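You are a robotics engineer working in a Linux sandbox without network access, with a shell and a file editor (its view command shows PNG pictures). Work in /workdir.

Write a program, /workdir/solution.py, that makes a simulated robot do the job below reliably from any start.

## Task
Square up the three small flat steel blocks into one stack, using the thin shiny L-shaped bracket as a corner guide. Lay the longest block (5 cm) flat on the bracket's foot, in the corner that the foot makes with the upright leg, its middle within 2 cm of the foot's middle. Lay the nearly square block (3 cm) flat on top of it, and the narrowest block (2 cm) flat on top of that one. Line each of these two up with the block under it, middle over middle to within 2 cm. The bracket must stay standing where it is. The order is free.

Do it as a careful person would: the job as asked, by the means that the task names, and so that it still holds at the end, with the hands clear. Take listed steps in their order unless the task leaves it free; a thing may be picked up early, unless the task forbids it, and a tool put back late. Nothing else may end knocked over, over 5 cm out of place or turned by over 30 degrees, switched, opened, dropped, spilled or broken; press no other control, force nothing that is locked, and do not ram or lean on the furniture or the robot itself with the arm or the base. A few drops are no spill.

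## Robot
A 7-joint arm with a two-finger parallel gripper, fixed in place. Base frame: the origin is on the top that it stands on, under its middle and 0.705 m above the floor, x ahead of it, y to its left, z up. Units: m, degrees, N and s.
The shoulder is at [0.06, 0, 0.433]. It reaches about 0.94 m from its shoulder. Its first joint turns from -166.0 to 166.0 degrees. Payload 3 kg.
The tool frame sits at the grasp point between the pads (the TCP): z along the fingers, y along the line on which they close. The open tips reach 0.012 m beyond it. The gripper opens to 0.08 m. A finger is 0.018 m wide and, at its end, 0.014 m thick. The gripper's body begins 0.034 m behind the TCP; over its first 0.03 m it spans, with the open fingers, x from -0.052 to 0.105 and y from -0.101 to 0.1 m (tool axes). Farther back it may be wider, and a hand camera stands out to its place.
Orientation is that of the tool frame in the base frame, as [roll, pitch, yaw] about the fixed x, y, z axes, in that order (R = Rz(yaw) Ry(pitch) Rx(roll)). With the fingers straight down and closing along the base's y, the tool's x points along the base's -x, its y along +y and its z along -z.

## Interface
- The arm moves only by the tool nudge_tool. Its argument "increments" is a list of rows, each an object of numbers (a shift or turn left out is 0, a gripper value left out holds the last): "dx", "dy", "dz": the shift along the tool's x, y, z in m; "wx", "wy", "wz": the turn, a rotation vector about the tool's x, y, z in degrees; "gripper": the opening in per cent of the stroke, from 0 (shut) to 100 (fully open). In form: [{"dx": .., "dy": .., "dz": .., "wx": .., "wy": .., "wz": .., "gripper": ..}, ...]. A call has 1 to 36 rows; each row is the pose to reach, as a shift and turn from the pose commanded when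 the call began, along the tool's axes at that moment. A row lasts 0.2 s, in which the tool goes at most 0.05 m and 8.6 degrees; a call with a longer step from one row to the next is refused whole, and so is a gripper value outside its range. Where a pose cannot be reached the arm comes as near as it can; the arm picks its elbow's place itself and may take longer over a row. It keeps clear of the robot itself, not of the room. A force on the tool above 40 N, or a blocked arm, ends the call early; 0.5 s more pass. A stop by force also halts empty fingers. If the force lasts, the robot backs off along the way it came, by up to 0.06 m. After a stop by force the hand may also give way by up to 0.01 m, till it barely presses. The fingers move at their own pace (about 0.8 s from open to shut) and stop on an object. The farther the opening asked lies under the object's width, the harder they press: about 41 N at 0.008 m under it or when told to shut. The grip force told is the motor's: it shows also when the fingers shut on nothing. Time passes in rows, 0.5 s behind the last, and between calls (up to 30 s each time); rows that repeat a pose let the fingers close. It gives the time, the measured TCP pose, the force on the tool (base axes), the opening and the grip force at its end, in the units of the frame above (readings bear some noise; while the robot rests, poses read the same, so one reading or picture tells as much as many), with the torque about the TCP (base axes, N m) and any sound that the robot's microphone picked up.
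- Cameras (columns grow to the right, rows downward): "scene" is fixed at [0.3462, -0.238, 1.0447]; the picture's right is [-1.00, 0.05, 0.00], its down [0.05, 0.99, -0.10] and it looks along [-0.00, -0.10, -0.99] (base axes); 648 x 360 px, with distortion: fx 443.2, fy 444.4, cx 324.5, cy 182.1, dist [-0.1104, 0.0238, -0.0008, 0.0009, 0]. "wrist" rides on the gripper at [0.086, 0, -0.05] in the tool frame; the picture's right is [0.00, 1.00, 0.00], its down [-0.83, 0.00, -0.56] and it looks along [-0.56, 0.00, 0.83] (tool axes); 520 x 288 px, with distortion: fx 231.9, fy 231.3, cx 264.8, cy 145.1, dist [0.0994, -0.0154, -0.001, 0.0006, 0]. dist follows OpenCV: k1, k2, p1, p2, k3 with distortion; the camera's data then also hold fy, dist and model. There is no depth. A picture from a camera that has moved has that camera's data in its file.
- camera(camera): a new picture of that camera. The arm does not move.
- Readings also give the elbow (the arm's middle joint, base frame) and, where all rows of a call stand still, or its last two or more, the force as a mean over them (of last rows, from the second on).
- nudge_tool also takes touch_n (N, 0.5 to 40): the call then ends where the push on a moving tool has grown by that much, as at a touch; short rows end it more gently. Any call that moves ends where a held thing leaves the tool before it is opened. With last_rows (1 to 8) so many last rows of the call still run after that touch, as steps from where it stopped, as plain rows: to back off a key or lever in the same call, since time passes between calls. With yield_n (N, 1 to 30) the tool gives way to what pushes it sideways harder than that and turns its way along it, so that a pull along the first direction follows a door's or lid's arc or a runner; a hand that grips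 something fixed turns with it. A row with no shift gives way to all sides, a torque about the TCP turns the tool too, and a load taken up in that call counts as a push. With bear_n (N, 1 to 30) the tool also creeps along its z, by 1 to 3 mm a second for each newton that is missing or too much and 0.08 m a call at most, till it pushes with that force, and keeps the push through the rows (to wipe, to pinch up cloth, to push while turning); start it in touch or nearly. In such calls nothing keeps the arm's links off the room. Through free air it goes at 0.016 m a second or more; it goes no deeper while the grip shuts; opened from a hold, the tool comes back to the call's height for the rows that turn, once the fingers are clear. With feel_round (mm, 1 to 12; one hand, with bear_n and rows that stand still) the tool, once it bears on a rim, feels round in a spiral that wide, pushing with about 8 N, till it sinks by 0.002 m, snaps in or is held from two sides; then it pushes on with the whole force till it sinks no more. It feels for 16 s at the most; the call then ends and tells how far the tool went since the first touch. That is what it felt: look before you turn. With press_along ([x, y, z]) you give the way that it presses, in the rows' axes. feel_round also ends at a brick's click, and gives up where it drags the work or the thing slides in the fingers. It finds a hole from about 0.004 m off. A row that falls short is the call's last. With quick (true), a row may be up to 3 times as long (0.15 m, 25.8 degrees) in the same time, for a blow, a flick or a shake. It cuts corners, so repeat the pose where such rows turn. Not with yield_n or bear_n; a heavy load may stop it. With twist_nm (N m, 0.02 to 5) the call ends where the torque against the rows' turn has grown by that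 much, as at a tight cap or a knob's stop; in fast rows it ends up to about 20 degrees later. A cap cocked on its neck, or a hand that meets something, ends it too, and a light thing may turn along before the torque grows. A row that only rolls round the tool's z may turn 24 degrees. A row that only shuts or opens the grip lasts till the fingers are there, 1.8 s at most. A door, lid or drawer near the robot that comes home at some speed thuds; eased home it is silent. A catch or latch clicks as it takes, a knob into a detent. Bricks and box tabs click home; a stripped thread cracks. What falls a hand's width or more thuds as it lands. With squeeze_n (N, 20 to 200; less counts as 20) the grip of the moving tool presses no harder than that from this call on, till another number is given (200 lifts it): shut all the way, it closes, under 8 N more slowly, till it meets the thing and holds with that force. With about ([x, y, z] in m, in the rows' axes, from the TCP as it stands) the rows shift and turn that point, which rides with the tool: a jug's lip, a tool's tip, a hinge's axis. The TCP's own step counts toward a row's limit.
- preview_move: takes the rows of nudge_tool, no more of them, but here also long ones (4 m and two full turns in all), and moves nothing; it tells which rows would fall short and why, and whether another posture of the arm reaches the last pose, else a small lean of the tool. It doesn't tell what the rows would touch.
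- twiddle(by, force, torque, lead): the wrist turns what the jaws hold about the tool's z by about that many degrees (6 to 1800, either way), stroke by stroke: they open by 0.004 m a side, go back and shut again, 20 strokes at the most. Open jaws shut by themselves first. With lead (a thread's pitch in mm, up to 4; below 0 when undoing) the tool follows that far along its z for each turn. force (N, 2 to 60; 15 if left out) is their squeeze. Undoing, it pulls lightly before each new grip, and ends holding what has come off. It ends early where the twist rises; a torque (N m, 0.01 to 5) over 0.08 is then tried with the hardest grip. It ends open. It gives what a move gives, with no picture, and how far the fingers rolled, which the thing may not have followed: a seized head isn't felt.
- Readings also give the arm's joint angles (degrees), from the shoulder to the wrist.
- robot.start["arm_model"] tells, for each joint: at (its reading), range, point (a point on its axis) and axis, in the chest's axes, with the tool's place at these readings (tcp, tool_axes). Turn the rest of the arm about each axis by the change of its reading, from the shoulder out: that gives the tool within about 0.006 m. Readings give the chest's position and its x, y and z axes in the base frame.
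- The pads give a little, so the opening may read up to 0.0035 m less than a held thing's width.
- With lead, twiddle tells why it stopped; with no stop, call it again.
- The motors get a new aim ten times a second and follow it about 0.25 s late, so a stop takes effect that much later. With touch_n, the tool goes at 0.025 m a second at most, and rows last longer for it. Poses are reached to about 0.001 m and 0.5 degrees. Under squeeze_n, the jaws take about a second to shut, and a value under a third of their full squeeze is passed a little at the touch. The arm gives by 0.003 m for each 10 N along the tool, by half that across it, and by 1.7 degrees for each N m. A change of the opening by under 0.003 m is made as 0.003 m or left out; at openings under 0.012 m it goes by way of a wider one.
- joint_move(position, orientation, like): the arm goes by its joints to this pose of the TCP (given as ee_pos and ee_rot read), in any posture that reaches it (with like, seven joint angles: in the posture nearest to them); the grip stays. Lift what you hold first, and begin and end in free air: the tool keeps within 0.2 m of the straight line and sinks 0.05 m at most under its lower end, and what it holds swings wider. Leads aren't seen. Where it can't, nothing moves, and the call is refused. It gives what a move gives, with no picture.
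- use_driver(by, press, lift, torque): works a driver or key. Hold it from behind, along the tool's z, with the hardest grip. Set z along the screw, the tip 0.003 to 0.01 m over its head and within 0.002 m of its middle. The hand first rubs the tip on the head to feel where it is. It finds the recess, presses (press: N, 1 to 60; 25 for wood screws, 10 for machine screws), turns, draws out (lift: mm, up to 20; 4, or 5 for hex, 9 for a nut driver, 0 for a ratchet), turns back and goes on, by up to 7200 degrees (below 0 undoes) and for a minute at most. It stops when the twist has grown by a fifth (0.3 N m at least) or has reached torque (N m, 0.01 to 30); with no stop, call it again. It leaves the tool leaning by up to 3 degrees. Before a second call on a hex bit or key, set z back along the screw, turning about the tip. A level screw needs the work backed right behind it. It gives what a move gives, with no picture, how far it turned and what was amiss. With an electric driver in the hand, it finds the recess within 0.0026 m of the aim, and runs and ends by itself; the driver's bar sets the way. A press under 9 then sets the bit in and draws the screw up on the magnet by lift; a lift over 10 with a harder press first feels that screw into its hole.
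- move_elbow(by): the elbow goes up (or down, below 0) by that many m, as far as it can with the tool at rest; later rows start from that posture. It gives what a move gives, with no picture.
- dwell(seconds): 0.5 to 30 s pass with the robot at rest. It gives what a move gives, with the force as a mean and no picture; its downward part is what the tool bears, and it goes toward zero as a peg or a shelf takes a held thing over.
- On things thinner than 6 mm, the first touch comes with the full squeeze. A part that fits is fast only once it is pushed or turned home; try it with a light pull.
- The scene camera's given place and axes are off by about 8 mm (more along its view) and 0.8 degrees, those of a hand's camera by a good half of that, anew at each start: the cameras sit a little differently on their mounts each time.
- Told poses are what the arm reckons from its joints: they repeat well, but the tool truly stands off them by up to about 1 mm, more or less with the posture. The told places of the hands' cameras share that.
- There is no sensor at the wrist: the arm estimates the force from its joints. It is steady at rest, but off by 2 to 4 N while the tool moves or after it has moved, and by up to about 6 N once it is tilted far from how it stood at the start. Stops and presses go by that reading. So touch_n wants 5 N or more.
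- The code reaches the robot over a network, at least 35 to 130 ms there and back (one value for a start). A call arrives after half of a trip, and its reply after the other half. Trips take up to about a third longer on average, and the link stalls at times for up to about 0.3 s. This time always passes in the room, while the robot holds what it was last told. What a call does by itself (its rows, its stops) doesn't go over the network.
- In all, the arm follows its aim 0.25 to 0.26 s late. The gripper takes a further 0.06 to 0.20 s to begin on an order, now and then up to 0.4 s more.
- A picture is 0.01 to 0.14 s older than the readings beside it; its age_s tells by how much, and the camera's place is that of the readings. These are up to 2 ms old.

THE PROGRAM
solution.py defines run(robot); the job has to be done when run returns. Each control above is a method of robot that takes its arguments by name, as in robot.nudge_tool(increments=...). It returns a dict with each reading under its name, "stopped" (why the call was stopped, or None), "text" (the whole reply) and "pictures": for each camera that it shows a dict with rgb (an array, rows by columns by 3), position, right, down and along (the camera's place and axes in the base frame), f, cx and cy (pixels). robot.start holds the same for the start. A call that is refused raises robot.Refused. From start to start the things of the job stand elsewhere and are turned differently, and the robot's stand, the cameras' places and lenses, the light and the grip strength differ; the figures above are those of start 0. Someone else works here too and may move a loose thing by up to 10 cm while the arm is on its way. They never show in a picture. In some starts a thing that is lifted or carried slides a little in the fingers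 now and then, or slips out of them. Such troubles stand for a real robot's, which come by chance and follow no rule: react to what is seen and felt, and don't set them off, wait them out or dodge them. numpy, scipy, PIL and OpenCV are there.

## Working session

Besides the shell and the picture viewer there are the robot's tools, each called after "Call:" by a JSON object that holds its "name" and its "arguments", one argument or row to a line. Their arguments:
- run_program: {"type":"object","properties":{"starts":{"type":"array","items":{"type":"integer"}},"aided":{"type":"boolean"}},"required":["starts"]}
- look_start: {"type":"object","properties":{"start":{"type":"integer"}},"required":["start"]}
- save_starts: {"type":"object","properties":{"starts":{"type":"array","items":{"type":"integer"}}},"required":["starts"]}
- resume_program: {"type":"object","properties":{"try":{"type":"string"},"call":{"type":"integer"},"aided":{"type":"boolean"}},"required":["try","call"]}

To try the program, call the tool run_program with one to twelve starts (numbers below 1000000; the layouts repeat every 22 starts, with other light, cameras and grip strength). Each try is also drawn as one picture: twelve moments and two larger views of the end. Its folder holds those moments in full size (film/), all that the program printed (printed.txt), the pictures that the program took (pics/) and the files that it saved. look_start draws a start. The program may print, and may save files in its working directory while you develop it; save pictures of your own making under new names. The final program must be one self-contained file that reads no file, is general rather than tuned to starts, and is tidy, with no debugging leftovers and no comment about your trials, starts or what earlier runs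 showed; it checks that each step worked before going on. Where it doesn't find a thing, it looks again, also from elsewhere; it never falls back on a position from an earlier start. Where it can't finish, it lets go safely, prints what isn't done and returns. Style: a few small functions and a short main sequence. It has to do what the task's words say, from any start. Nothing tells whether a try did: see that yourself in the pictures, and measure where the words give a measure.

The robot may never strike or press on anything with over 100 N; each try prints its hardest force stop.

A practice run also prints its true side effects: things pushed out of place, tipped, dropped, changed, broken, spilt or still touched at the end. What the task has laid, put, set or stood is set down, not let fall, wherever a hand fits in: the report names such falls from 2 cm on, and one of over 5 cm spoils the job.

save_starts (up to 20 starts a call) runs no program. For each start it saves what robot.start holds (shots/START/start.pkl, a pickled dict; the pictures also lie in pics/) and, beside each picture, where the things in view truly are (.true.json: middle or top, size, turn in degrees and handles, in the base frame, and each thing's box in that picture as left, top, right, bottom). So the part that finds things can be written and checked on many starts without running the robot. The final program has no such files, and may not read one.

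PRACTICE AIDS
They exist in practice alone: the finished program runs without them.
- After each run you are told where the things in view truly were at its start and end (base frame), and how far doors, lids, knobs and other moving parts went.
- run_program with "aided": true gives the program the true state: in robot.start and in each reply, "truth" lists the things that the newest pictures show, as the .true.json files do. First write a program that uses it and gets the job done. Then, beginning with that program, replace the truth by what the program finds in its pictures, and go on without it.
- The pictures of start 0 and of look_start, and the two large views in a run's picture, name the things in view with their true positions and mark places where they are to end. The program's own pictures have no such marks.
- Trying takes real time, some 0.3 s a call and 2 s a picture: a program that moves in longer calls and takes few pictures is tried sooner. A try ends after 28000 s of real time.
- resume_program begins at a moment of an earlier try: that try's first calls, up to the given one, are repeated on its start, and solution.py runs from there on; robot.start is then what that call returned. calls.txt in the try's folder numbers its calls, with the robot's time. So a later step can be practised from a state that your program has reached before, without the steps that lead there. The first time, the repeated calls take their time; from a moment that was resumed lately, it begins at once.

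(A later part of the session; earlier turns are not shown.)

View /workdir/runs/045_start472/film.png

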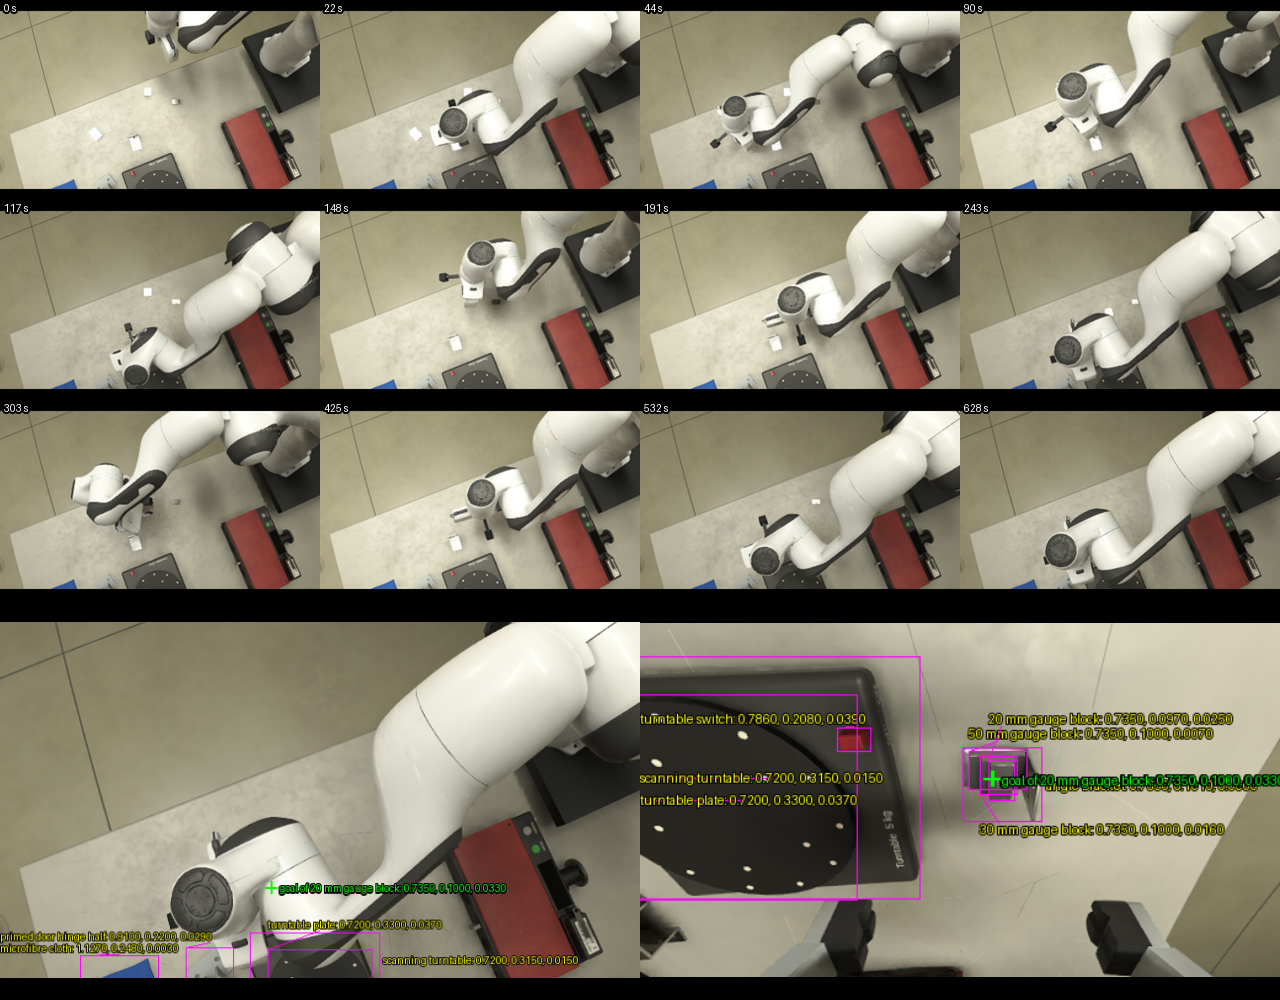

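View /workdir/runs/045_start464/film.png

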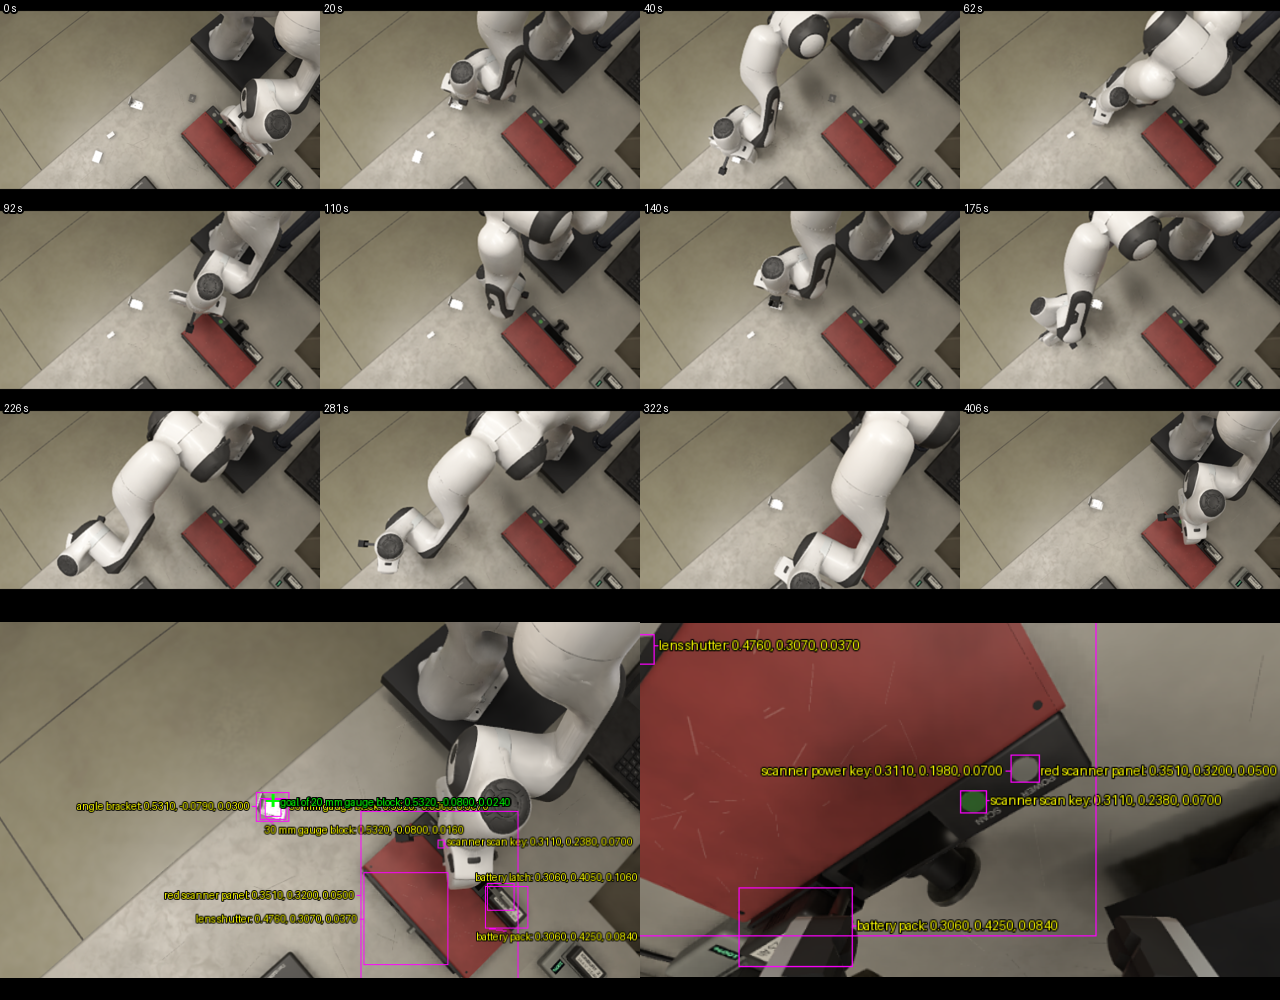

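```bash
cd /workdir && mkdir -p dev/old/v5 && cp dev/p[123]_*.py solution.py dev/old/v5/ && ls runs/045_start472 && head -5 runs/045_start472/calls.txt | cut -c1-300 && grep -n -i "blocked" runs/045_start472/calls.txt | cut -c1-600; cat runs/045_start472/printed.txt
```

```text
calls.txt
film
film.png
pics
printed.txt
solution.py
1 0.8 s nudge_tool
2 0.9 s camera
3 3.7 s joint_move
4 3.9 s camera
5 6.7 s joint_move
Setback: a block slipped out of the fingers
Setback: a block slipped out of the fingers
Setback: stopped in row 12: the arm was blocked (forearm on something outside); the commanded pose is now the measured one
```

```bash
cd /workdir && sed -n 340,700p solution.py
```

```text
        for pixels in self.project(apply(np.linalg.inv(self.pose) @ pose, np.array(parts))):
            cv2.fillConvexPoly(mask, cv2.convexHull(np.int32(np.c_[pixels.real, pixels.imag].round())), 1)
        return cv2.dilate(mask, np.ones((2 * grow + 1, 2 * grow + 1))) > 0

    def bare_around(self, shape, pose):
        """The share of a thing's surroundings that is bare surface."""
        ring = self.known & self.silhouette(pose, shape.corners, 12) & ~self.silhouette(pose, shape.corners, 5)
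        return self.bare[ring].sum() / (1 + ring.sum())

    def without(self, pose, parts, grow=2):
        """The view with what the parts cover left out."""
        view = copy.copy(self)
        view.known = self.known & ~self.silhouette(pose, parts, grow)
        return view

    def without_glare(self):
        """The view with the overexposed parts, where no edge can show, left out."""
        view = copy.copy(self)
        view.known = self.known & (cv2.erode(self.rgb.min(2), np.ones((5, 5))) < 245)
        return view

    def outline(self, shape, poses, step=1):
        """Pixels and normals of a shape's edge points at poses in the camera's frame, and what each point counts."""
        points, tangents = shape.points[::step], shape.tangents[::step]
        pixels = self.project(apply(poses, points))
        along = self.project(apply(poses, points + 1e-4 * tangents)) - pixels
        depth = shape.crossing(np.linalg.inv(poses)[:, None, :3, 3], points, -2e-4)
        length = np.abs(along) / np.abs(along).max(1, keepdims=True)
        return pixels, 1j * np.exp(1j * np.angle(along)), length * np.select([depth > 9, depth > 1], [1, 0.3])

    def nearest_edges(self, pixels, normals, reach):
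        """The offset along each normal of the best edge of that direction, and its merit from 0 to 1."""
        offsets = np.arange(-reach - 0.5, reach + 0.6, 0.5)
        spots = pixels[..., None] + normals[..., None] * offsets
        profile = self.read(self.strength, spots, 1)
        before, peak, after = profile[..., :-2], profile[..., 1:-1], profile[..., 2:]
        agree = (self.read(self.doubled, spots[..., 1:-1]) * normals[..., None].conj() ** 2).real
        merit = (peak >= np.maximum(before, after)) * np.clip(4 * agree - 2.4, 0, 1)
        merit = merit * np.clip(peak / self.floor - 0.7, 0, 1)
        best = (merit * peak ** 0.3 * np.exp(-(offsets[1:-1] / reach) ** 2)).argmax(-1)[..., None]
        exact = offsets[1:-1] + 0.25 * (after - before) / np.maximum(2 * peak - before - after, 1e-6)
        return np.take_along_axis(exact, best, -1)[..., 0], np.take_along_axis(merit, best, -1)[..., 0]

    def guesses(self, shape, rest=np.eye(4)):
        """Poses, level with the resting one, that lay an edge of the shape on a line of the picture, the best first."""
        lines = self.lines[(np.abs(self.lines @ [1, -1]) > 6) & self.read(self.known, self.lines.mean(1))]
        found, folds, edges = [np.zeros((1, 3))], 2 if shape in BLOCKS else 1, apply(rest, shape.edges)
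        for a, b in edges[np.isclose(edges[:, 0, 2], edges[:, 1, 2]) & (len(lines) > 0)]:
            p, q = (self.ground(lines.ravel(), a[2]) @ [1, 1j, 0]).reshape(-1, 2).T
            a, b = a @ [1, 1j, 0], b @ [1, 1j, 0]
            fits = (np.abs(q - p) > 0.25 * abs(b - a)) & (np.abs(q - p) < abs(b - a) + 0.008)
            for p, q in ((p[fits], q[fits]), (q[fits], p[fits])):
                spin = np.exp(1j * np.angle((q - p) / (b - a)))
                for part in (0, 0.5, 1):
                    centre = p + part * (q - p) - spin * (a + part * (b - a))
                    found.append(np.c_[centre.real, centre.imag, np.angle(spin ** folds) / folds])
        found = np.concatenate(found)
        found = found[np.unique(np.round(found / [0.002, 0.002, 0.05]), axis=0, return_index=True)[1]]
        poses = screw(found @ np.eye(6)[[0, 1, 5]]) @ rest
        pixels, normals, weights = self.outline(shape, np.linalg.inv(self.pose) @ poses, 2)
        field = ndimage.gaussian_filter(self.doubled * np.clip(self.strength / self.floor - 0.7, 0, 1), 1.2)
        agree = np.clip(2 * (self.read(field * self.known, pixels) * normals.conj() ** 2).real, -0.5, 1)
        return poses[np.argsort(-(agree * weights).sum(1) / weights.sum(1))]


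def fit(shape, views, poses, spread, mount_spread=np.zeros(6), reaches=(5, 4, 3, 2, 2)):
    """Moves each pose, and the camera on its mount, within the spreads till the outline lies on the edges."""
    spread = np.r_[spread, mount_spread]
    probes = np.r_[np.zeros((1, 12)), 0.01 * np.diag(spread)[spread > 0]]
    state, unit = np.zeros((len(poses), len(probes) - 1)), np.eye(len(probes) - 1)
    for reach in reaches:
        motion = 100 * state @ probes[1:] + probes[:, None]
        matrix, vector = unit, -state
        for view in views:
            seen = np.linalg.inv(view.pose @ screw(motion[..., 6:])) @ poses @ screw(motion[..., :6])
            pixels, normals, weights = view.outline(shape, seen[0])
            offsets, merit = view.nearest_edges(pixels, normals, reach)
            slopes = 100 * ((view.project(apply(seen[1:], shape.points)) - pixels) * normals.conj()).real
            weights = 0.2 * weights * merit * view.read(view.known, pixels) / (1 + (2 * offsets / reach) ** 2)
            matrix = matrix + np.einsum("inp,jnp->nij", slopes * weights, slopes)
            vector = vector + np.einsum("inp,np->ni", slopes * weights, offsets)
        state = state + np.linalg.solve(matrix, vector[..., None])[..., 0]
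    motion = 100 * state @ probes[1:]
    return poses @ screw(motion[:, :6]), screw(motion[:, 6:])


def rate(shape, views, poses, mounts=np.eye(4)):
    """The share of the outline that lies on edges, the share of it that is in view, and the length of that."""
    found = shown = whole = 0
    for view in views:
        pixels, normals, weights = view.outline(shape, np.linalg.inv(view.pose @ mounts) @ poses)
        visible, merit = weights * view.read(view.known, pixels), view.nearest_edges(pixels, normals, 1.5)[1]
        found, shown, whole = found + (merit * visible).sum(1), shown + visible.sum(1), whole + weights.sum(1)
    return found / (len(views) + shown), shown / whole, shown


def refit(shape, views, pose, reach, spread=FLAT, mount_spread=np.zeros(6), **options):
    """The best founded pose within reach of the given one, its support, and the camera's shift on its mount."""
    steps = [np.arange(-far, far + 1e-6, 0.004) for far in reach]
    starts = pose @ np.array([shift(x, y) for x, y in itertools.product(*steps)])
    poses, mounts = fit(shape, views, starts, spread, mount_spread, **options)
    best = np.argmax(rate(shape, views, poses, mounts)[0] - 10 * apart(poses, pose))
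    support = rate(shape, [view.without_glare() for view in views], poses, mounts)[0]
    return poses[best], support[best], mounts[best]


def distinct(poses, count):
    """The first few poses that differ from each other."""
    kept = []
    for pose in poses[:20 * count]:
        if len(kept) < count and all(apart(pose, other) > 0.005 or pose[:2, 0] @ other[:2, 0] < 0.98 for other in kept):
            kept.append(pose)
    return np.reshape(kept, (-1, 4, 4))


def sightings(view, shapes, slack=0.0, count=25):
    """The things that a picture shows on the table; where outlines overlap, the best founded one counts."""
    rivals = []
    for shape in shapes:
        poses, _ = fit(shape, [view], distinct(view.guesses(shape), count), FLAT + [0, 0, slack, 0, 0, 0])
        for pose, support, shown, length in zip(poses, *rate(shape, [view], poses)):
            if support > 0.55 and shown > 0.5:
                bare = view.bare_around(shape, pose)
                trust = support - 0.3 * (1 - bare) - (bare < 0.5)
                rivals.append(((support - 0.5) * length * bare, Sighting(shape, pose, trust, shown)))
    found, taken = [], np.zeros(view.known.shape, bool)
    for _, rival in sorted(rivals, key=lambda rival: -rival[0]):
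        mask = view.silhouette(rival.pose, rival.shape.corners)
        if rival.trust > 0.4 and taken[mask].mean() < 0.4:
            found.append(rival._replace(pose=at_height(rival.pose, 0)))
            taken |= mask
    return found


def locate(block, views, spot, solids):
    """The best founded pose of a block near a spot, however it lies beside or on the solids, and its support."""
    heights = {0, 0.005, *(round(apply(pose, shape.corners[-1])[:, 2].max(), 3) for shape, pose in solids.items())}
    rests = [shift(z=height) for height in heights if height < 0.04]
    rests.append(shift(0, THICK / 2, WIDTH / 2) @ turn("x", 90))
    rests.append(shift(-THICK / 2, 0, block.boxes[0, 1, 0]) @ turn("y", 90))
    starts = [view.guesses(block, rest) for view in views for rest in rests]
    starts = np.concatenate([distinct(poses[apart(poses, shift(*spot)) < 0.09], 5) for poses in starts])
    poses, _ = fit(block, views, np.r_[starts, [shift(*spot)]], FREE, reaches=(7, 5, 4, 3, 2, 2))
    support, shown, _ = rate(block, views, poses)
    core = apply(poses, 0.5 * (block.points + [0, 0, THICK / 2]))
    for shape, pose in solids.items():
        support[gap_to(shape.boxes, apply(np.linalg.inv(pose), core)) == 0] = 0
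    support[(core[..., 2].min(1) < 0) | (shown < 0.4)] = 0
    pose = max(poses[support.argmax()] @ SIDES, key=lambda side: side[2, 2])
    if np.abs(apply(pose, block.corners[0][::2])[:, 2]).max() < 0.002:
        pose = shift(*pose[:2, 3]) @ turn("z", yaw_of(pose))
    return pose, support.max()


def borders(views, spots):
    """Long lines at table height, such as its edge, the plainest first; as poses whose x points toward the spots."""
    ends = np.concatenate([view.ground(view.lines.ravel(), 0).reshape(-1, 2, 3)[np.abs(view.lines @ [1, -1]) > 40]
                           for view in views if len(view.lines)]) @ [1, 1j, 0]
    weights, found = np.minimum(np.abs(ends @ [1, -1]), 0.3) ** 2, []
    for a, b in [*ends, *ends[:, ::-1]]:
        inward = np.exp(1j * np.angle(1j * (a - b)))
        support = weights[np.abs(((ends - a) / inward).real).max(1) < 0.005].sum()
        if support > 0.25 and ((np.dot(spots, [1, 1j]) - a) / inward).real.min() > -0.01:
            found.append((support, shift(a.real, a.imag) @ turn("z", np.angle(inward, deg=True))))
    return [pose for _, pose in sorted(found, key=lambda line: -line[0])]


def number_shown(views, pose):
    """Above 0 where a block's top face shows its engraved number, below 0 where it shows none."""
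    x, y = np.mgrid[-0.004:0.004:17j, -0.012:0.012:49j].reshape(2, -1)
    evidence = 0
    for view in views:
        seen = np.linalg.inv(view.pose) @ pose
        pixels = view.project(apply(seen, np.c_[x, y, np.full(len(x), THICK)]))
        facing = -seen[:3, 2] @ seen[:3, 3] / np.linalg.norm(seen[:3, 3])
        if facing > 0.25 and view.read(view.known, pixels).all():
            detail = np.abs(view.read(cv2.Laplacian(view.tone.mean(2), -1), pixels, 1)) + 1e-4
            contrast = np.log(detail[np.abs(y) < 0.005].mean() / detail[np.abs(y) > 0.008].mean())
            evidence += facing * np.clip(contrast - facing * 0.7, -0.5, 0.5)
    return evidence


# ---------------------------------------------------------------- the hand

Grasp = namedtuple("Grasp", "hold entry rest span cost")
FINGER = Shape("finger",
               [[-0.009, 0, -0.012], [0.009, 0.014, 0.012]], [[-0.011, 0.004, -0.034], [0.011, 0.027, -0.012]])
PALM = Shape("palm",
             [[-0.022, -0.101, -0.07], [0.022, 0.101, -0.034]], [[-0.032, -0.101, -0.15], [0.032, 0.101, -0.07]],
             [[-0.052, -0.017, -0.08], [-0.022, 0.017, -0.042]], [[0.022, -0.015, -0.095], [0.106, 0.015, -0.05]])
SKIN = np.array([*itertools.product((-0.025, 0.025), np.linspace(-0.11, 0.11, 9), [-0.032]),
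                 *itertools.product((-0.045, 0.045), (-0.11, -0.04, 0.04, 0.11), (-0.075, -0.11)),
                 *itertools.product((-0.06, 0.11), (-0.02, 0.02), [-0.042]),
                 *itertools.product([0], (-0.05, -0.03, 0.03, 0.05), [0.008])])  # points just outside the hand
PLINTH = np.array([[[-0.2, -0.16, 0], [0.143, 0.216, 0.1]]])  # the arm keeps its hand out of this box about its foot


def grasps(block, upright):
    """Ways to grasp a block, given how far its numbered face looks up (from -1 to 1).

    hold, entry: the tool in the block's frame, once shut and before. rest: the pose to set the block on the table in,
    as flat as the hand can lean, or on edge as a step to turn it over. span: the width held. cost: how odd the way is.
    """
    rows, offsets = [], {0: 0, -0.2: 0.3, 0.2: 0.3, -0.48: 5, 0.48: 5}
    kinds = [(SIDES[0], 0, 0)] + (upright < 0.7) * [(SIDES[1], 85, 10 * (upright > -0.7)), (SIDES[1], 0, 20)]
    for (side, swing, extra), across, lean, offset, skew in itertools.product(
            kinds, (0, 1), range(-80, 81, 10), offsets, (0, -15, 15)):
        length, span = 2 * block.boxes[0, 1, [across, 1 - across]]
        tips = 0.012 * np.cos(np.radians(lean)) + 0.009 * abs(np.sin(np.radians(lean)))
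        hold = side @ turn("z", 90 * across) @ tool_pose([offset * length, 0, tips + 0.001], 0, lean)
        entry = frame(hold[:3, 3], (turn("z", skew) @ hold)[:3, :3])
        final = lean - np.copysign(swing, lean) if swing else np.clip(lean, -30, 40)
        rest = tool_pose([0, 0, 0], 0, final) @ np.linalg.inv(hold)
        corners = apply(rest, block.corners[0])
        rest = shift(*-corners.mean(0)[:2], -corners[:, 2].min()) @ rest
        cost = (max(abs(lean), abs(final)) - 20) ** 2 / 400 + 0.7 * (lean < 0) + offsets[offset] + 0.1 * abs(skew)
        if apply(rest @ hold, np.concatenate(PALM.corners))[:, 2].min() > 0.003:
            rows.append((hold, entry, rest, span, cost + across + extra))
    return Grasp(*map(np.array, zip(*rows)))


def clutter(views, points):
    """From 0 to 1: how steadily the pictures show something other than a bare surface at the points."""
    shown = covered = np.zeros(points.shape[:-1])
    for view in views:
        pixels = view.project(apply(np.linalg.inv(view.pose), points))
        known = view.read(view.known, pixels)
        shown, covered = shown + known, covered + known * (1 - view.read(view.bare, pixels))
    return ((covered + 0.2) / (shown + 0.5)) ** 4


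# ---------------------------------------------------------------- looking

def outlines(count):
    """The shapes that the bracket may show after so many blocks were stacked on it."""
    return [BRACKET, STACKS[count]] if count else [BRACKET]


class Bench:
    """Finds the things with the cameras and keeps track of where they are."""

    def __init__(self, arm):
        self.arm = arm
        self.eye = np.linalg.inv(arm.pose) @ View(arm.robot.start["pictures"]["wrist"]).pose
        self.mount = None  # the wrist camera's true pose in its told one
        self.places, self.traces = {}, {}  # poses of things that were found; spots where the others may be
        self.views, self.table = [], [np.zeros(2)]  # pictures of the bench; spots known to be on the table
        self.limits = dict.fromkeys(BLOCKS, 0.002)  # how far from its seat a block counts as stacked
        self.tumbled = set()  # blocks that may not lie flat with their number up
        self.load = {}  # while the bracket is looked for: the blocks that lay on it, with their poses in its frame
        self.disturbed = False  # whether the stack needs another look

    def seat(self, block):
        return self.places[BRACKET] @ SEATS[BLOCKS.index(block)]

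    def lies_well(self, block):
        if block not in self.places or BRACKET not in self.places:
            return False
        offsets = apply(self.places[block] @ FLIPS - self.seat(block), block.corners[0])
        return np.linalg.norm(offsets, axis=2).max(1).min() < self.limits[block]

    def stacked(self):
        return list(itertools.takewhile(self.lies_well, BLOCKS))

    def height(self, block):
        """How far a block is raised from lying flat on the table, in steps of 2 mm."""
        return max(0, round(((self.places[block] @ shift(z=THICK / 2))[2, 3] - THICK / 2) / 0.002))

    def lose(self, shape):
        self.traces[shape] = self.places.pop(shape)[:2, 3]

    def release(self, block, pose, flat):
        """Notes where a block has left the hand; unless it was laid flat, it may have ended up in any stance."""
        self.places[block] = pose
        self.tumbled.discard(block)
        if not flat:
            self.tumbled.add(block)
            self.lose(block)

    def photograph(self):
        picture = self.arm.robot.camera(camera="wrist")["pictures"]["wrist"]
        view = View(picture, np.eye(4) if self.mount is None else self.mount)
        finger = np.concatenate(FINGER.corners) + [0, self.arm.reply["width"] / 2, 0]
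        return view.without(self.arm.pose, [finger, finger * [1, -1, 1]], 5)

    def look_at(self, spot, height, heading):
        """A picture of a spot on the table, with the hand as near to the heading as the arm allows."""
        turns, leans = np.array(list(itertools.product(range(-180, 180, 20), (0, 20, 35, -15)))).T
        poses = np.array([tool_pose([0, 0, height], heading + extra, lean) for extra, lean in zip(turns, leans)])
        eyes = poses @ self.eye
        poses[:, :2, 3] = spot - eyes[:, :2, 3] + eyes[:, :2, 2] * (eyes[:, 2, 3] / eyes[:, 2, 2])[:, None]
        reached = self.arm.chain.postures(poses)[1]
        if not reached.any():
            raise Setback("a spot is out of the camera's reach")
        cost = np.abs(turns) + 1.5 * np.abs(leans - 5) + 30 * self.arm.reluctance(poses)
        self.arm.travel(poses[reached][cost[reached].argmin()])
        return self.photograph()

    def circle(self, sides):
        """Pictures of the bracket from several sides, each aimed at a spot in its frame."""
        bracket = self.places[BRACKET]
        return [self.look_at((bracket @ shift(*aim))[:2, 3], HOVER, yaw_of(bracket) + side) for side, aim in sides]

    def past_leg(self, view):
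        return view.without(self.places[BRACKET], BRACKET.corners[1:])

    def note(self, view):
        """Takes in the things that a picture shows on the table."""
        slack, loose = 0.004 * (self.mount is None), BLOCKS[len(self.stacked()) + len(self.load):]
        if BRACKET not in self.places:
            found = sightings(view, [*outlines(len(self.load)), *loose], slack)
            self.believe(view, [seen._replace(shape=BRACKET) for seen in found if seen.shape not in BLOCKS])
        while BRACKET in self.places and self.load:
            block, pose = self.load.popitem()
            self.places[block] = self.places[BRACKET] @ pose
        for shape, pose in self.places.items():
            if shape is BRACKET or self.height(shape) > 0:
                view = view.without(pose, shape.corners)
        self.believe(view, sightings(view, loose, slack))
        self.keep(view)

    def believe(self, view, found):
        """Clear sightings become places, doubtful ones traces to follow up."""
        for shape in {seen.shape: None for seen in found}:
            seen = max((seen for seen in found if seen.shape is shape), key=lambda seen: seen.trust + seen.shown)
            x, y, depth = (np.linalg.inv(view.pose) @ seen.pose)[:3, 3]
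            rivals = [other for other, pose in self.places.items()
                      if other is not shape and apart(pose, seen.pose) < 0.02]
            clear = seen.trust > 0.66 and seen.shown > 0.9 and np.hypot(x, y) < 0.75 * depth < 0.3
            if clear and BRACKET not in rivals and (shape is BRACKET or not self.tumbled):
                for other in rivals:
                    self.lose(other)
                self.places[shape] = seen.pose
            elif seen.trust > 0.6 and not rivals and shape not in self.places and depth < 0.5:
                self.traces.setdefault(shape, seen.pose[:2, 3])

    def keep(self, view):
        """Keeps a picture as evidence of what else stands on the table."""
        for shape, pose in self.places.items():
            view = view.without(pose, shape.corners, 8)
        self.views.append(view)

    def follow(self, shape):
        """Looks at a thing's trace, from one side after another, until it is found."""
        spot, heading, views = self.traces.pop(shape), heading_of(self.arm.pose), []
        for side in (0,) if self.mount is None else (0, 90, 180, 270):
            with contextlib.suppress(Setback):
                views.append(self.look_at(spot, HOVER if side else HIGH, heading + side))
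                self.note(views[-1])
            if shape in self.places:
                return
        if len(views) > 1 and BRACKET in self.places:
            self.inspect(shape, [self.past_leg(view) for view in views], spot)

    def inspect(self, block, views, spot):
        """Finds how a block has come to lie, and on which side its number is."""
        pose, support = locate(block, views, spot, self.places)
        if support <= 0.7 and apply(pose, block.corners[0])[:, 2].min() < 0.002:
            views = [view for view in views  # leaves out the sides from which something tall may hide it
                     if view.bare_around(block, pose) > (0.5 if rate(block, [view], pose[None])[0] > 0.7 else 0.8)]
            support = rate(block, views, pose[None])[0] if len(views) > 1 else 0
```

```bash
cd /workdir && sed -n 700,950p solution.py
```

```text
            support = rate(block, views, pose[None])[0] if len(views) > 1 else 0
        if support > 0.7:
            pose = max(pose @ SIDES, key=lambda side: number_shown(views, side) + 0.3 * side[2, 2])
            self.places[block] = pose
            self.tumbled = self.tumbled - {block} if pose[2, 2] > 0.999 else self.tumbled | {block}

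    def likely_spots(self):
        """Spots and heights to look from: what the scene camera suggests, then ever wider around the known things."""
        scene = View(self.arm.robot.camera(camera="scene")["pictures"]["scene"])
        hints = sorted(sightings(scene, [BRACKET, *BLOCKS], count=100), key=lambda seen: -seen.trust)
        for rank, seen in enumerate(hints):
            if seen.trust > 0.55 and all(apart(seen.pose, pose) > 0.03 for pose in self.places.values()):
                yield seen.pose[:2, 3], HIGH if rank < 2 else CLEAR
        anchors = self.table[1:] + [pose[:2, 3] for pose in self.places.values() or [seen.pose for seen in hints[:3]]]
        grid = np.mgrid[-0.9:0.9:0.13, -0.9:0.9:0.13].reshape(2, -1).T
        distance = np.linalg.norm(grid[:, None] - np.reshape(anchors, (-1, 2)), axis=2).min(1, initial=1)
        for spot in grid[np.argsort(distance)[:(distance < 0.2).sum()]]:
            yield spot, HIGH

    def find(self, shapes):
        """Follows the traces and looks at one likely spot after another; tells whether the things were found."""
        spots, followed, heading = self.likely_spots(), [], heading_of(self.arm.pose)
        while missing := [shape for shape in shapes if shape not in self.places]:
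            shape = next((shape for shape in missing if shape in self.traces), None)
            with contextlib.suppress(Setback):
                if shape and sum(np.linalg.norm(spot - self.traces[shape]) < 0.03 for spot in followed) > 1:
                    del self.traces[shape]
                elif shape:
                    followed.append(self.traces[shape])
                    self.follow(shape)
                elif look := next(spots, None):
                    self.note(self.look_at(*look, heading))
                    heading += 110 * all(shape not in self.places for shape in missing)
                else:
                    return False
        return True

    def place_bracket(self, pose, support):
        """Takes over a fit of the bracket; after a poor one, it has to be looked for again."""
        if support < 0.55:
            self.load = {block: np.linalg.inv(self.places[BRACKET]) @ self.places[block] for block in self.stacked()}
            for shape in [BRACKET, *self.load]:
                self.lose(shape)
            raise Setback("the bracket is not where it was")
        self.places[BRACKET] = pose

    def calibrate(self):
        """Finds how the wrist camera sits on its mount, and the bracket's exact place, from all four sides."""
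        views = self.circle([(0, (0, 0.05)), (90, (0.05, 0)), (180, (0, 0.05)), (270, (0.05, 0))])
        pose, support, mount = refit(BRACKET, views, self.places[BRACKET], (0.008, 0.008), FLAT,
                                     [0.004] * 3 + [0.008] * 3, reaches=(16, 13, 10, 8, 6, 4, 3, 2, 2))
        self.place_bracket(pose, support)
        self.mount = mount
        for view in self.views + views:
            view.pose = view.pose @ mount
        for view in views:
            self.note(view)
        self.table += [pose[:2, 3] for pose in self.places.values()]
        middle = np.mean(self.table, 0)
        self.arm.roomy = shift(*0.55 * middle / np.linalg.norm(middle), HOVER)

    def review(self):
        """Looks from all sides whether the bracket and the blocks on it are where they are thought to be."""
        stacked, covered = self.stacked(), False
        views = self.circle([(180, (0.03, 0)), (90, (0.02, 0)), (0, (0, 0)), (270, (0.02, 0))])
        fits = [refit(shape, views, self.places[BRACKET], (0.008, 0.008))[:2] for shape in outlines(len(stacked))]
        self.place_bracket(*max(fits, key=lambda fitted: fitted[1]))
        views = [self.past_leg(view) for view in views]
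        for block in BLOCKS[len(stacked):]:
            fallen = block in self.tumbled and block in self.traces and block not in self.places
            if fallen and apart(shift(*self.traces[block]), self.places[BRACKET]) < 0.08:
                self.inspect(block, views, self.traces[block])
            if block in self.places and self.height(block) > 0:
                views, covered = [view.without(self.places[block], block.corners) for view in views], True
        for block in reversed(stacked):
            pose, support, _ = refit(TOPS[block], views, self.places[block], (0.012, 0.008))
            if support > 0.64:
                self.places[block], covered = pose, True
                views = [view.without(pose, block.corners) for view in views]
            elif not covered:
                self.release(block, self.places[block], False)
        self.limits.update(dict.fromkeys(self.stacked(), 0.015))
        self.disturbed = False

    def survey(self):
        """Brings the places up to date; tells whether a block is due and at hand."""
        self.find([BRACKET, *BLOCKS] if self.mount is None else [BRACKET])
        if BRACKET not in self.places:
            return False
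        if self.mount is None:
            self.calibrate()
        if self.disturbed:
            self.review()
        while loose := BLOCKS[len(self.stacked()):]:
            if loose[0] in self.places and self.height(loose[0]) == 0:
                self.lose(loose[0])
            if not self.find([block for block in loose if block is loose[0] or block in self.traces]):
                return loose[0] in self.places
            if not self.lies_well(loose[0]):
                return True
        return False

    def confirm(self, block):
        """Makes sure that a block is still where it was, and places it more exactly."""
        view = self.photograph()
        pose, support, _ = refit(block, [self.past_leg(view)], self.places[block], (0.004, 0.004))
        if support < 0.5:
            self.lose(block)
            raise self.arm.fail(f"the {block.name} is not where it was")
        if self.height(block) == 0:
            self.places[block] = pose
        self.keep(view)


# ---------------------------------------------------------------- handling

class Stacker:
    """Picks the blocks up and lays them down."""

    def __init__(self, arm, bench):
        self.arm, self.bench, self.block, self.grasp, self.borders = arm, bench, None, None, []

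    def inward(self, pose):
        """The shift that takes a pose safely away from the table's edge."""
        for border in self.borders:
            if (lack := BRINK - (pose - border)[:3, 3] @ border[:3, 0]) > 0:
                return lack * border[:3, 0]
        return np.zeros(3)

    def hazard(self, poses, opening, block):
        """How risky tool poses are; infinite where the arm cannot take them or would meet a known thing."""
        palm, opening = apply(poses, np.concatenate(PALM.corners)), np.broadcast_to(opening, poses.shape[:-2])
        tips = apply(poses, FINGER.corners[0] * [1, 0, 1])[..., 2].min(-1) - np.abs(poses[..., 2, 1]) * opening / 2
        free = (gap_to(PLINTH, palm) > 0) & (palm[..., 2].min(-1) > 0.003) & (tips > -0.002)
        risk = np.full(free.shape, np.inf)
        if free.any():
            risk[free] = self.risk(poses[free], opening[free, None], block)
        return risk

    def risk(self, poses, opening, block):
        """A cost for coming near known things, clutter and the joints' limits."""
        chain = self.arm.chain
        (low, reached), (high, above) = chain.postures(poses), chain.postures(at_height(poses, HOVER))
        _, axes, joints = chain.forward(low)
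        forearm = np.stack([joints[:, 5] + along * (joints[:, 3] - joints[:, 5]) + aside * axes[:, 5]
                            for along in (0, 0.2) for aside in (-0.07, 0, 0.07)], 1)
        things = np.concatenate([[[0, 0, 1]]] + [apply(pose, other.points) for other, pose in self.bench.places.items()
                                                 if other is not block])
        things = things[things[:, 2] > poses[:, 2, 3].min() - 0.0125]
        local = apply(np.linalg.inv(poses), things)
        folded = np.dstack([local[..., 0], np.abs(local[..., 1]) - opening / 2, local[..., 2]])
        gap = np.min([gap_to(PALM.boxes, local), gap_to(FINGER.boxes, folded), forearm[..., 2].min(1) - 0.06,
                      np.linalg.norm(forearm[:, :, None] - things, axis=3).min((1, 2)) - 0.065], 0)
        under = np.concatenate([apply(poses, SKIN), forearm - [0, 0, 0.06]], 1)
        risk = (clutter(self.bench.views, under) * np.interp(under[..., 2], [0.02, 0.06, 0.13], [6, 2, 0])).sum(1)
        risk += 10 * np.clip(1 - gap / 0.018, 0, 1) ** 2 + 20 * np.abs(poses[:, 2, 1]) + self.arm.reluctance(poses)
        risk += np.clip(1 - np.min([low - chain.low, chain.high - low, chain.high - high], (0, 2)) / 0.1, 0, 1)
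        return np.where(reached & above & (np.abs(low - high).max(1) < 1) & (gap > 0.003), risk, np.inf)

    def free_spots(self, block):
        """Poses on bare table, away from its edge and between the places where things have lain."""
        table = np.array(self.bench.table)
        spots = [0.8 * (a + part * (b - a)) + 0.2 * table.mean(0)
                 for a, b in itertools.combinations(table, 2) for part in (0.25, 0.5, 0.75, 1)]
        spots = [spot + self.inward(shift(*spot))[:2] for spot in spots]
        spots = [shift(*spot) for spot in np.unique(np.round(np.divide(spots, 0.04)), axis=0) * 0.04]
        return np.array([spot @ turn("z", yaw) for spot in spots for yaw in range(0, 360, 30)
                         if all(apart(spot, pose) > 0.075 for other, pose in self.bench.places.items()
                                if other is not block)])

    def plan(self, block, aside):
        """The grasp and the pose to lay a block down in: its seat, or a spot from where it can be grasped anew."""
        starts, ends = self.bench.places[block] @ FLIPS, self.bench.seat(block) @ FLIPS
        ways = grasps(block, float(starts[0, 2, 2]))
        take = ways.cost + self.hazard(starts[:, None] @ ways.entry, ways.span + 0.024, block)
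        put = self.hazard(ends[:, None] @ ways.hold, ways.span + 0.012, block)
        direct, last = take.min(0) + put.min(0), ways.cost + put.min(0)
        way, cost = direct.argmin(), np.inf if aside else direct.min()
        end, least = ends[put[:, way].argmin()], take.min() + (0 if aside else last.min() + 2)
        if cost > least:
            spots, first = self.free_spots(block), take.min(0).argmin()
            tool, flat = ways.rest[first] @ ways.hold[first], ways.rest[first, 2, 2] > 0.3
            anew = FLIPS @ ways.hold[last.argmin()] if flat else FLIPS[1:] @ tool  # on edge: from the far side
            again = self.hazard(spots @ anew[:, None], WIDTH + 0.024, block).min(0).clip(0, 30)
            stop = self.hazard(spots @ tool, ways.span[first] + 0.012, block)
            detour = least + stop + again + apart(spots, starts[0])
            if detour.min() < cost:
                way, cost, end = first, detour.min(), spots[detour.argmin()] @ ways.rest[first]
        if np.isinf(cost):
            self.bench.lose(block)
            raise Setback(f"there is no way to move the {block.name}")
        self.bench.places[block] = starts[take[:, way].argmin()]
        return Grasp(*(values[way] for values in ways)), end

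    def ramp(self, tool):
        """Where to lift the held block to, or lower it from: on a free slant away from the table's edge, if any."""
        inward = self.inward(tool)
        steps = np.array([(0, 0), (0.5, 0), (0.5, -0.5), (0.5, 0.5), (1, 0), (1, -0.7), (1, 0.7)])
        tops = frame(steps @ [inward, np.cross([0, 0, 1], inward)]) @ at_height(tool, HOVER)
        ways = tool + np.linspace(0.12, 1, 9)[:, None, None, None] * (tops - tool)
        cost = self.hazard(ways, self.grasp.span, self.block).mean(0) + 5 * apart(tops, tool)
        cost -= 50 * np.linalg.norm(inward) * steps[:, 0]
        for shape, pose in self.bench.places.items():
            load = apply(np.linalg.inv(pose) @ ways @ np.linalg.inv(self.grasp.hold), self.block.points)
            cost[gap_to(shape.boxes, load).min(0) < 0.006] = np.inf
        return tops[cost.argmin()]

    def pick(self, block, grasp):
        """Closes in on a block, with two more looks at it, grips it and lifts it."""
        arm, bench = self.arm, self.bench
        arm.grip(grasp.span + 0.024)
        arm.travel(at_height(bench.places[block] @ grasp.entry, HOVER))
        for clearance in (0.03, 0.005):
            bench.confirm(block)
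            tool = bench.places[block] @ grasp.entry
            arm.glide(at_height(tool, arm.pose[2, 3]))
            if arm.lower(shift(z=clearance) @ tool, 0.025, 8):
                bench.disturbed = True
                raise arm.fail(f"the hand met something on its way to the {block.name}", patience=4)
        arm.lower(tool, 0.005, 6)
        bench.lose(block)
        bench.disturbed = True
        arm.grip(0)
        if abs(arm.reply["width"] - grasp.span) > 0.004:
            bench.tumbled.add(block)
            raise arm.fail(f"the fingers missed the {block.name}")
        self.block, self.grasp, arm.held = block, grasp, arm.reply["width"]
        arm.glide(self.ramp(arm.pose))

    def back(self, pose, distance):
        """The pose moved away from the bracket's leg."""
        return frame(distance * self.bench.places[BRACKET][:3, 0]) @ pose

    def check_load(self, end):
        """From just short of the bracket: sees how the block sits in the fingers and that the bracket is there."""
        arm, bench = self.arm, self.bench
        arm.travel(self.back(self.ramp(self.back(end, 0.01) @ self.grasp.hold), 0.02))
        view, slide = bench.photograph(), 0.8 * self.block.boxes[0, 1, 0]
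        pose, support, _ = refit(TOPS[self.block], [view], arm.pose @ np.linalg.inv(self.grasp.hold), (slide, 0),
                                 [0.004, 0, 0.001, 0, 0, 0])
        if support < 0.5:
            raise arm.fail(f"the {self.block.name} does not sit well in the fingers")
        self.grasp = self.grasp._replace(hold=np.linalg.inv(pose) @ arm.pose)
        views, stack = [view.without(pose, self.block.corners, 4).without_glare()], STACKS[len(bench.stacked())]
        in_view = rate(stack, views, bench.places[BRACKET][None])[1][0] > 0.3
        if in_view and refit(stack, views, bench.places[BRACKET], (0, 0))[1] < 0.4:
            raise arm.fail("the bracket seems to have moved")

    def set_down(self, end, run_in=0.0):
        """Lowers the held block short of its pose, eases it there, and lets go once it is felt to rest."""
        arm, tool = self.arm, end @ self.grasp.hold
```

```bash
cd /workdir && awk '{printf "%s:%s:%s ", $1,$2,substr($4,1,1)}' runs/045_start472/calls.txt | fold -w 200; echo; ls runs/045_start472/pics | grep -c png; ls runs/045_start472/pics | head -6; cat dev/build.sh; ls dev
```

```text
1:0.8:n 2:0.9:c 3:3.7:j 4:3.9:c 5:6.7:j 6:6.8:c 7:8.6:j 8:8.7:c 9:11.0:j 10:11.1:c 11:15.1:j 12:15.2:c 13:18.2:j 14:18.3:c 15:21.6:j 16:21.6:c 17:24.6:j 18:24.7:c 19:27.6:j 20:27.6:c 21:30.0:n 22:31.5
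:j 23:31.6:c 24:32.7:n 25:36.7:n 26:36.8:c 27:37.9:n 28:39.9:n 29:41.9:n 30:43.6:n 31:45.6:n 32:48.0:j 33:50.6:j 34:53.1:j 35:54.8:j 36:59.8:n 37:60.8:n 38:62.7:n 39:64.1:n 40:66.1:n 41:67.1:n 42:70.8
:j 43:71.0:c 44:74.1:j 45:74.2:c 46:77.2:j 47:77.3:c 48:84.7:j 49:84.8:c 50:86.5:j 51:86.6:c 52:88.5:n 53:90.0:j 54:91.2:j 55:91.3:c 56:92.4:n 57:96.4:n 58:96.5:c 59:97.6:n 60:99.6:n 61:101.6:n 62:103
.1:n 63:105.2:n 64:107.0:j 65:109.0:j 66:111.0:j 67:111.0:c 68:112.4:n 69:117.5:n 70:118.9:n 71:121.0:n 72:122.0:n 73:124.0:n 74:125.2:n 75:126.5:j 76:126.6:c 77:129.7:j 78:129.8:c 79:132.8:j 80:132.9
:c 81:140.2:j 82:140.3:c 83:143.1:j 84:143.2:c 85:145.2:n 86:146.8:j 87:146.9:c 88:148.0:n 89:152.2:n 90:152.3:c 91:153.4:n 92:155.4:n 93:157.4:n 94:158.6:n 95:160.9:n 96:162.4:j 97:164.1:n 98:166.5:j
 99:166.6:c 100:169.7:j 101:169.8:c 102:172.8:j 103:172.9:c 104:180.2:j 105:180.3:c 106:183.0:j 107:183.1:c 108:190.5:j 109:190.6:c 110:193.8:j 111:193.9:c 112:197.1:j 113:197.2:c 114:201.2:n 115:204.
3:j 116:205.7:j 117:207.2:j 118:207.3:c 119:208.4:n 120:212.4:n 121:212.5:c 122:213.6:n 123:215.6:n 124:217.4:n 125:218.6:n 126:219.9:n 127:221.3:n 128:222.9:n 129:224.2:j 130:225.8:j 131:228.0:j 132:
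229.1:j 133:229.3:c 134:232.4:j 135:232.5:c 136:235.6:j 137:235.7:c 138:243.0:j 139:243.1:c 140:245.8:j 141:245.9:c 142:253.3:j 143:253.4:c 144:256.5:j 145:256.6:c 146:259.8:j 147:259.9:c 148:263.6:n 
149:265.2:j 150:266.1:j 151:266.2:c 152:267.3:n 153:271.3:n 154:271.4:c 155:272.5:n 156:274.3:n 157:276.4:n 158:277.6:n 159:279.7:n 160:281.1:j 161:282.6:j 162:284.0:j 163:285.2:j 164:286.5:j 165:287.
7:j 166:290.5:n 167:292.2:n 168:293.8:j 169:295.2:j 170:296.4:j 171:297.6:j 172:298.9:j 173:300.2:j 174:301.5:j 175:302.8:j 176:304.2:j 177:308.8:n 178:309.8:n 179:312.4:n 180:313.4:n 181:315.4:n 182:
316.5:n 183:317.9:j 184:319.7:j 185:321.8:j 186:321.9:c 187:324.9:j 188:325.1:c 189:328.1:j 190:328.2:c 191:335.4:j 192:335.6:c 193:338.1:j 194:338.2:c 195:345.6:j 196:345.7:c 197:348.8:j 198:348.9:c 
199:352.1:j 200:352.2:c 201:355.6:n 202:358.2:j 203:359.7:j 204:360.9:j 205:361.0:c 206:362.1:n 207:366.1:n 208:366.2:c 209:367.3:n 210:369.1:n 211:370.9:n 212:372.1:n 213:374.2:n 214:375.5:j 215:376.
9:j 216:378.2:j 217:379.5:j 218:380.9:j 219:382.5:j 220:387.5:n 221:388.5:n 222:390.8:n 223:391.8:n 224:393.8:n 225:395.0:n 226:396.2:j 227:397.4:j 228:398.8:j 229:400.0:j 230:400.9:j 231:401.0:c 232:
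404.1:j 233:404.2:c 234:407.2:j 235:407.3:c 236:414.6:j 237:414.7:c 238:417.6:j 239:417.7:c 240:425.2:j 241:425.4:c 242:428.6:j 243:428.7:c 244:431.9:j 245:432.0:c 246:435.7:n 247:438.3:j 248:439.9:j 
249:441.2:j 250:441.3:c 251:442.4:n 252:446.4:n 253:446.5:c 254:447.6:n 255:449.4:n 256:451.4:n 257:453.1:n 258:455.2:n 259:456.7:j 260:458.1:j 261:460.1:j 262:461.5:j 263:462.6:j 264:467.6:n 265:468.
6:n 266:471.1:n 267:472.2:n 268:474.3:n 269:475.5:n 270:477.0:j 271:478.4:j 272:479.3:j 273:479.4:c 274:482.6:j 275:482.6:c 276:485.7:j 277:485.8:c 278:493.1:j 279:493.2:c 280:495.7:j 281:495.8:c 282:
503.3:j 283:503.4:c 284:506.6:j 285:506.7:c 286:509.9:j 287:510.0:c 288:513.3:n 289:515.4:j 290:515.5:c 291:516.5:n 292:520.8:n 293:520.9:c 294:522.0:n 295:523.8:n 296:525.6:n 297:527.3:n 298:529.4:n 
299:532.0:j 300:532.1:c 301:533.4:n 302:538.2:n 303:539.6:n 304:541.2:n 305:542.2:n 306:544.0:n 307:545.2:n 308:546.3:j 309:546.4:c 310:549.5:j 311:549.6:c 312:552.6:j 313:552.7:c 314:560.0:j 315:560.
1:c 316:563.8:j 317:563.9:c 318:566.3:n 319:573.4:j 320:574.4:j 321:574.4:c 322:575.5:n 323:579.7:n 324:579.8:c 325:580.9:n 326:582.9:n 327:584.9:n 328:586.6:n 329:588.7:n 330:591.9:j 331:594.2:j 332:
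594.3:c 333:595.8:n 334:600.4:n 335:601.9:n 336:604.5:n 337:605.5:n 338:607.3:n 339:608.5:n 340:609.6:j 341:609.7:c 342:612.8:j 343:612.9:c 344:615.9:j 345:616.0:c 346:623.4:j 347:623.5:c 348:625.9:n 
349:627.5:n 
92
000_scene.json
000_scene.png
000_wrist.json
000_wrist.png
002_scene.json
002_scene.png
#!/bin/bash
cd /workdir/dev; cat p1_motion.py p2_vision.py p3_job.py > ../solution.py
[ "$1" = final ] || cat debug_tail.py >> ../solution.py
[ -n "$1" -a "$1" != final ] && sed "s/__KINDS__/'$1'.split(',')/" sabotage_tail.py >> ../solution.py
python3 -m py_compile ../solution.py; rm -rf ../__pycache__; wc -l ../solution.py
build.sh
debug_tail.py
e1.py
e2.py
kin.py
layouts.pkl
lib.py
marks.pkl
mont.py
mounts.pkl
old
p1_motion.py
p2_vision.py
p3_job.py
rows.pkl
sabotage_tail.py
sub.py
t1.py
t10.py
t11.py
t12.py
t13.py
t14.py
t15.py
t16.py
t17.py
t18.py
t19.py
t2.py
t20.py
t21.py
t22.py
t23.py
t24.py
t25.py
t26.py
t27.py
t28.py
t29.py
t3.py
t30.py
t31.py
t32.py
t33.py
t34.py
t35.py
t36.py
t37.py
t4.py
t40.py
t41.py
t42.py
t43.py
t44.py
t45.py
t46.py
t47.py
t5.py
t6.py
t7.py
t8.py
t9.py
v1.py
v2.py
```

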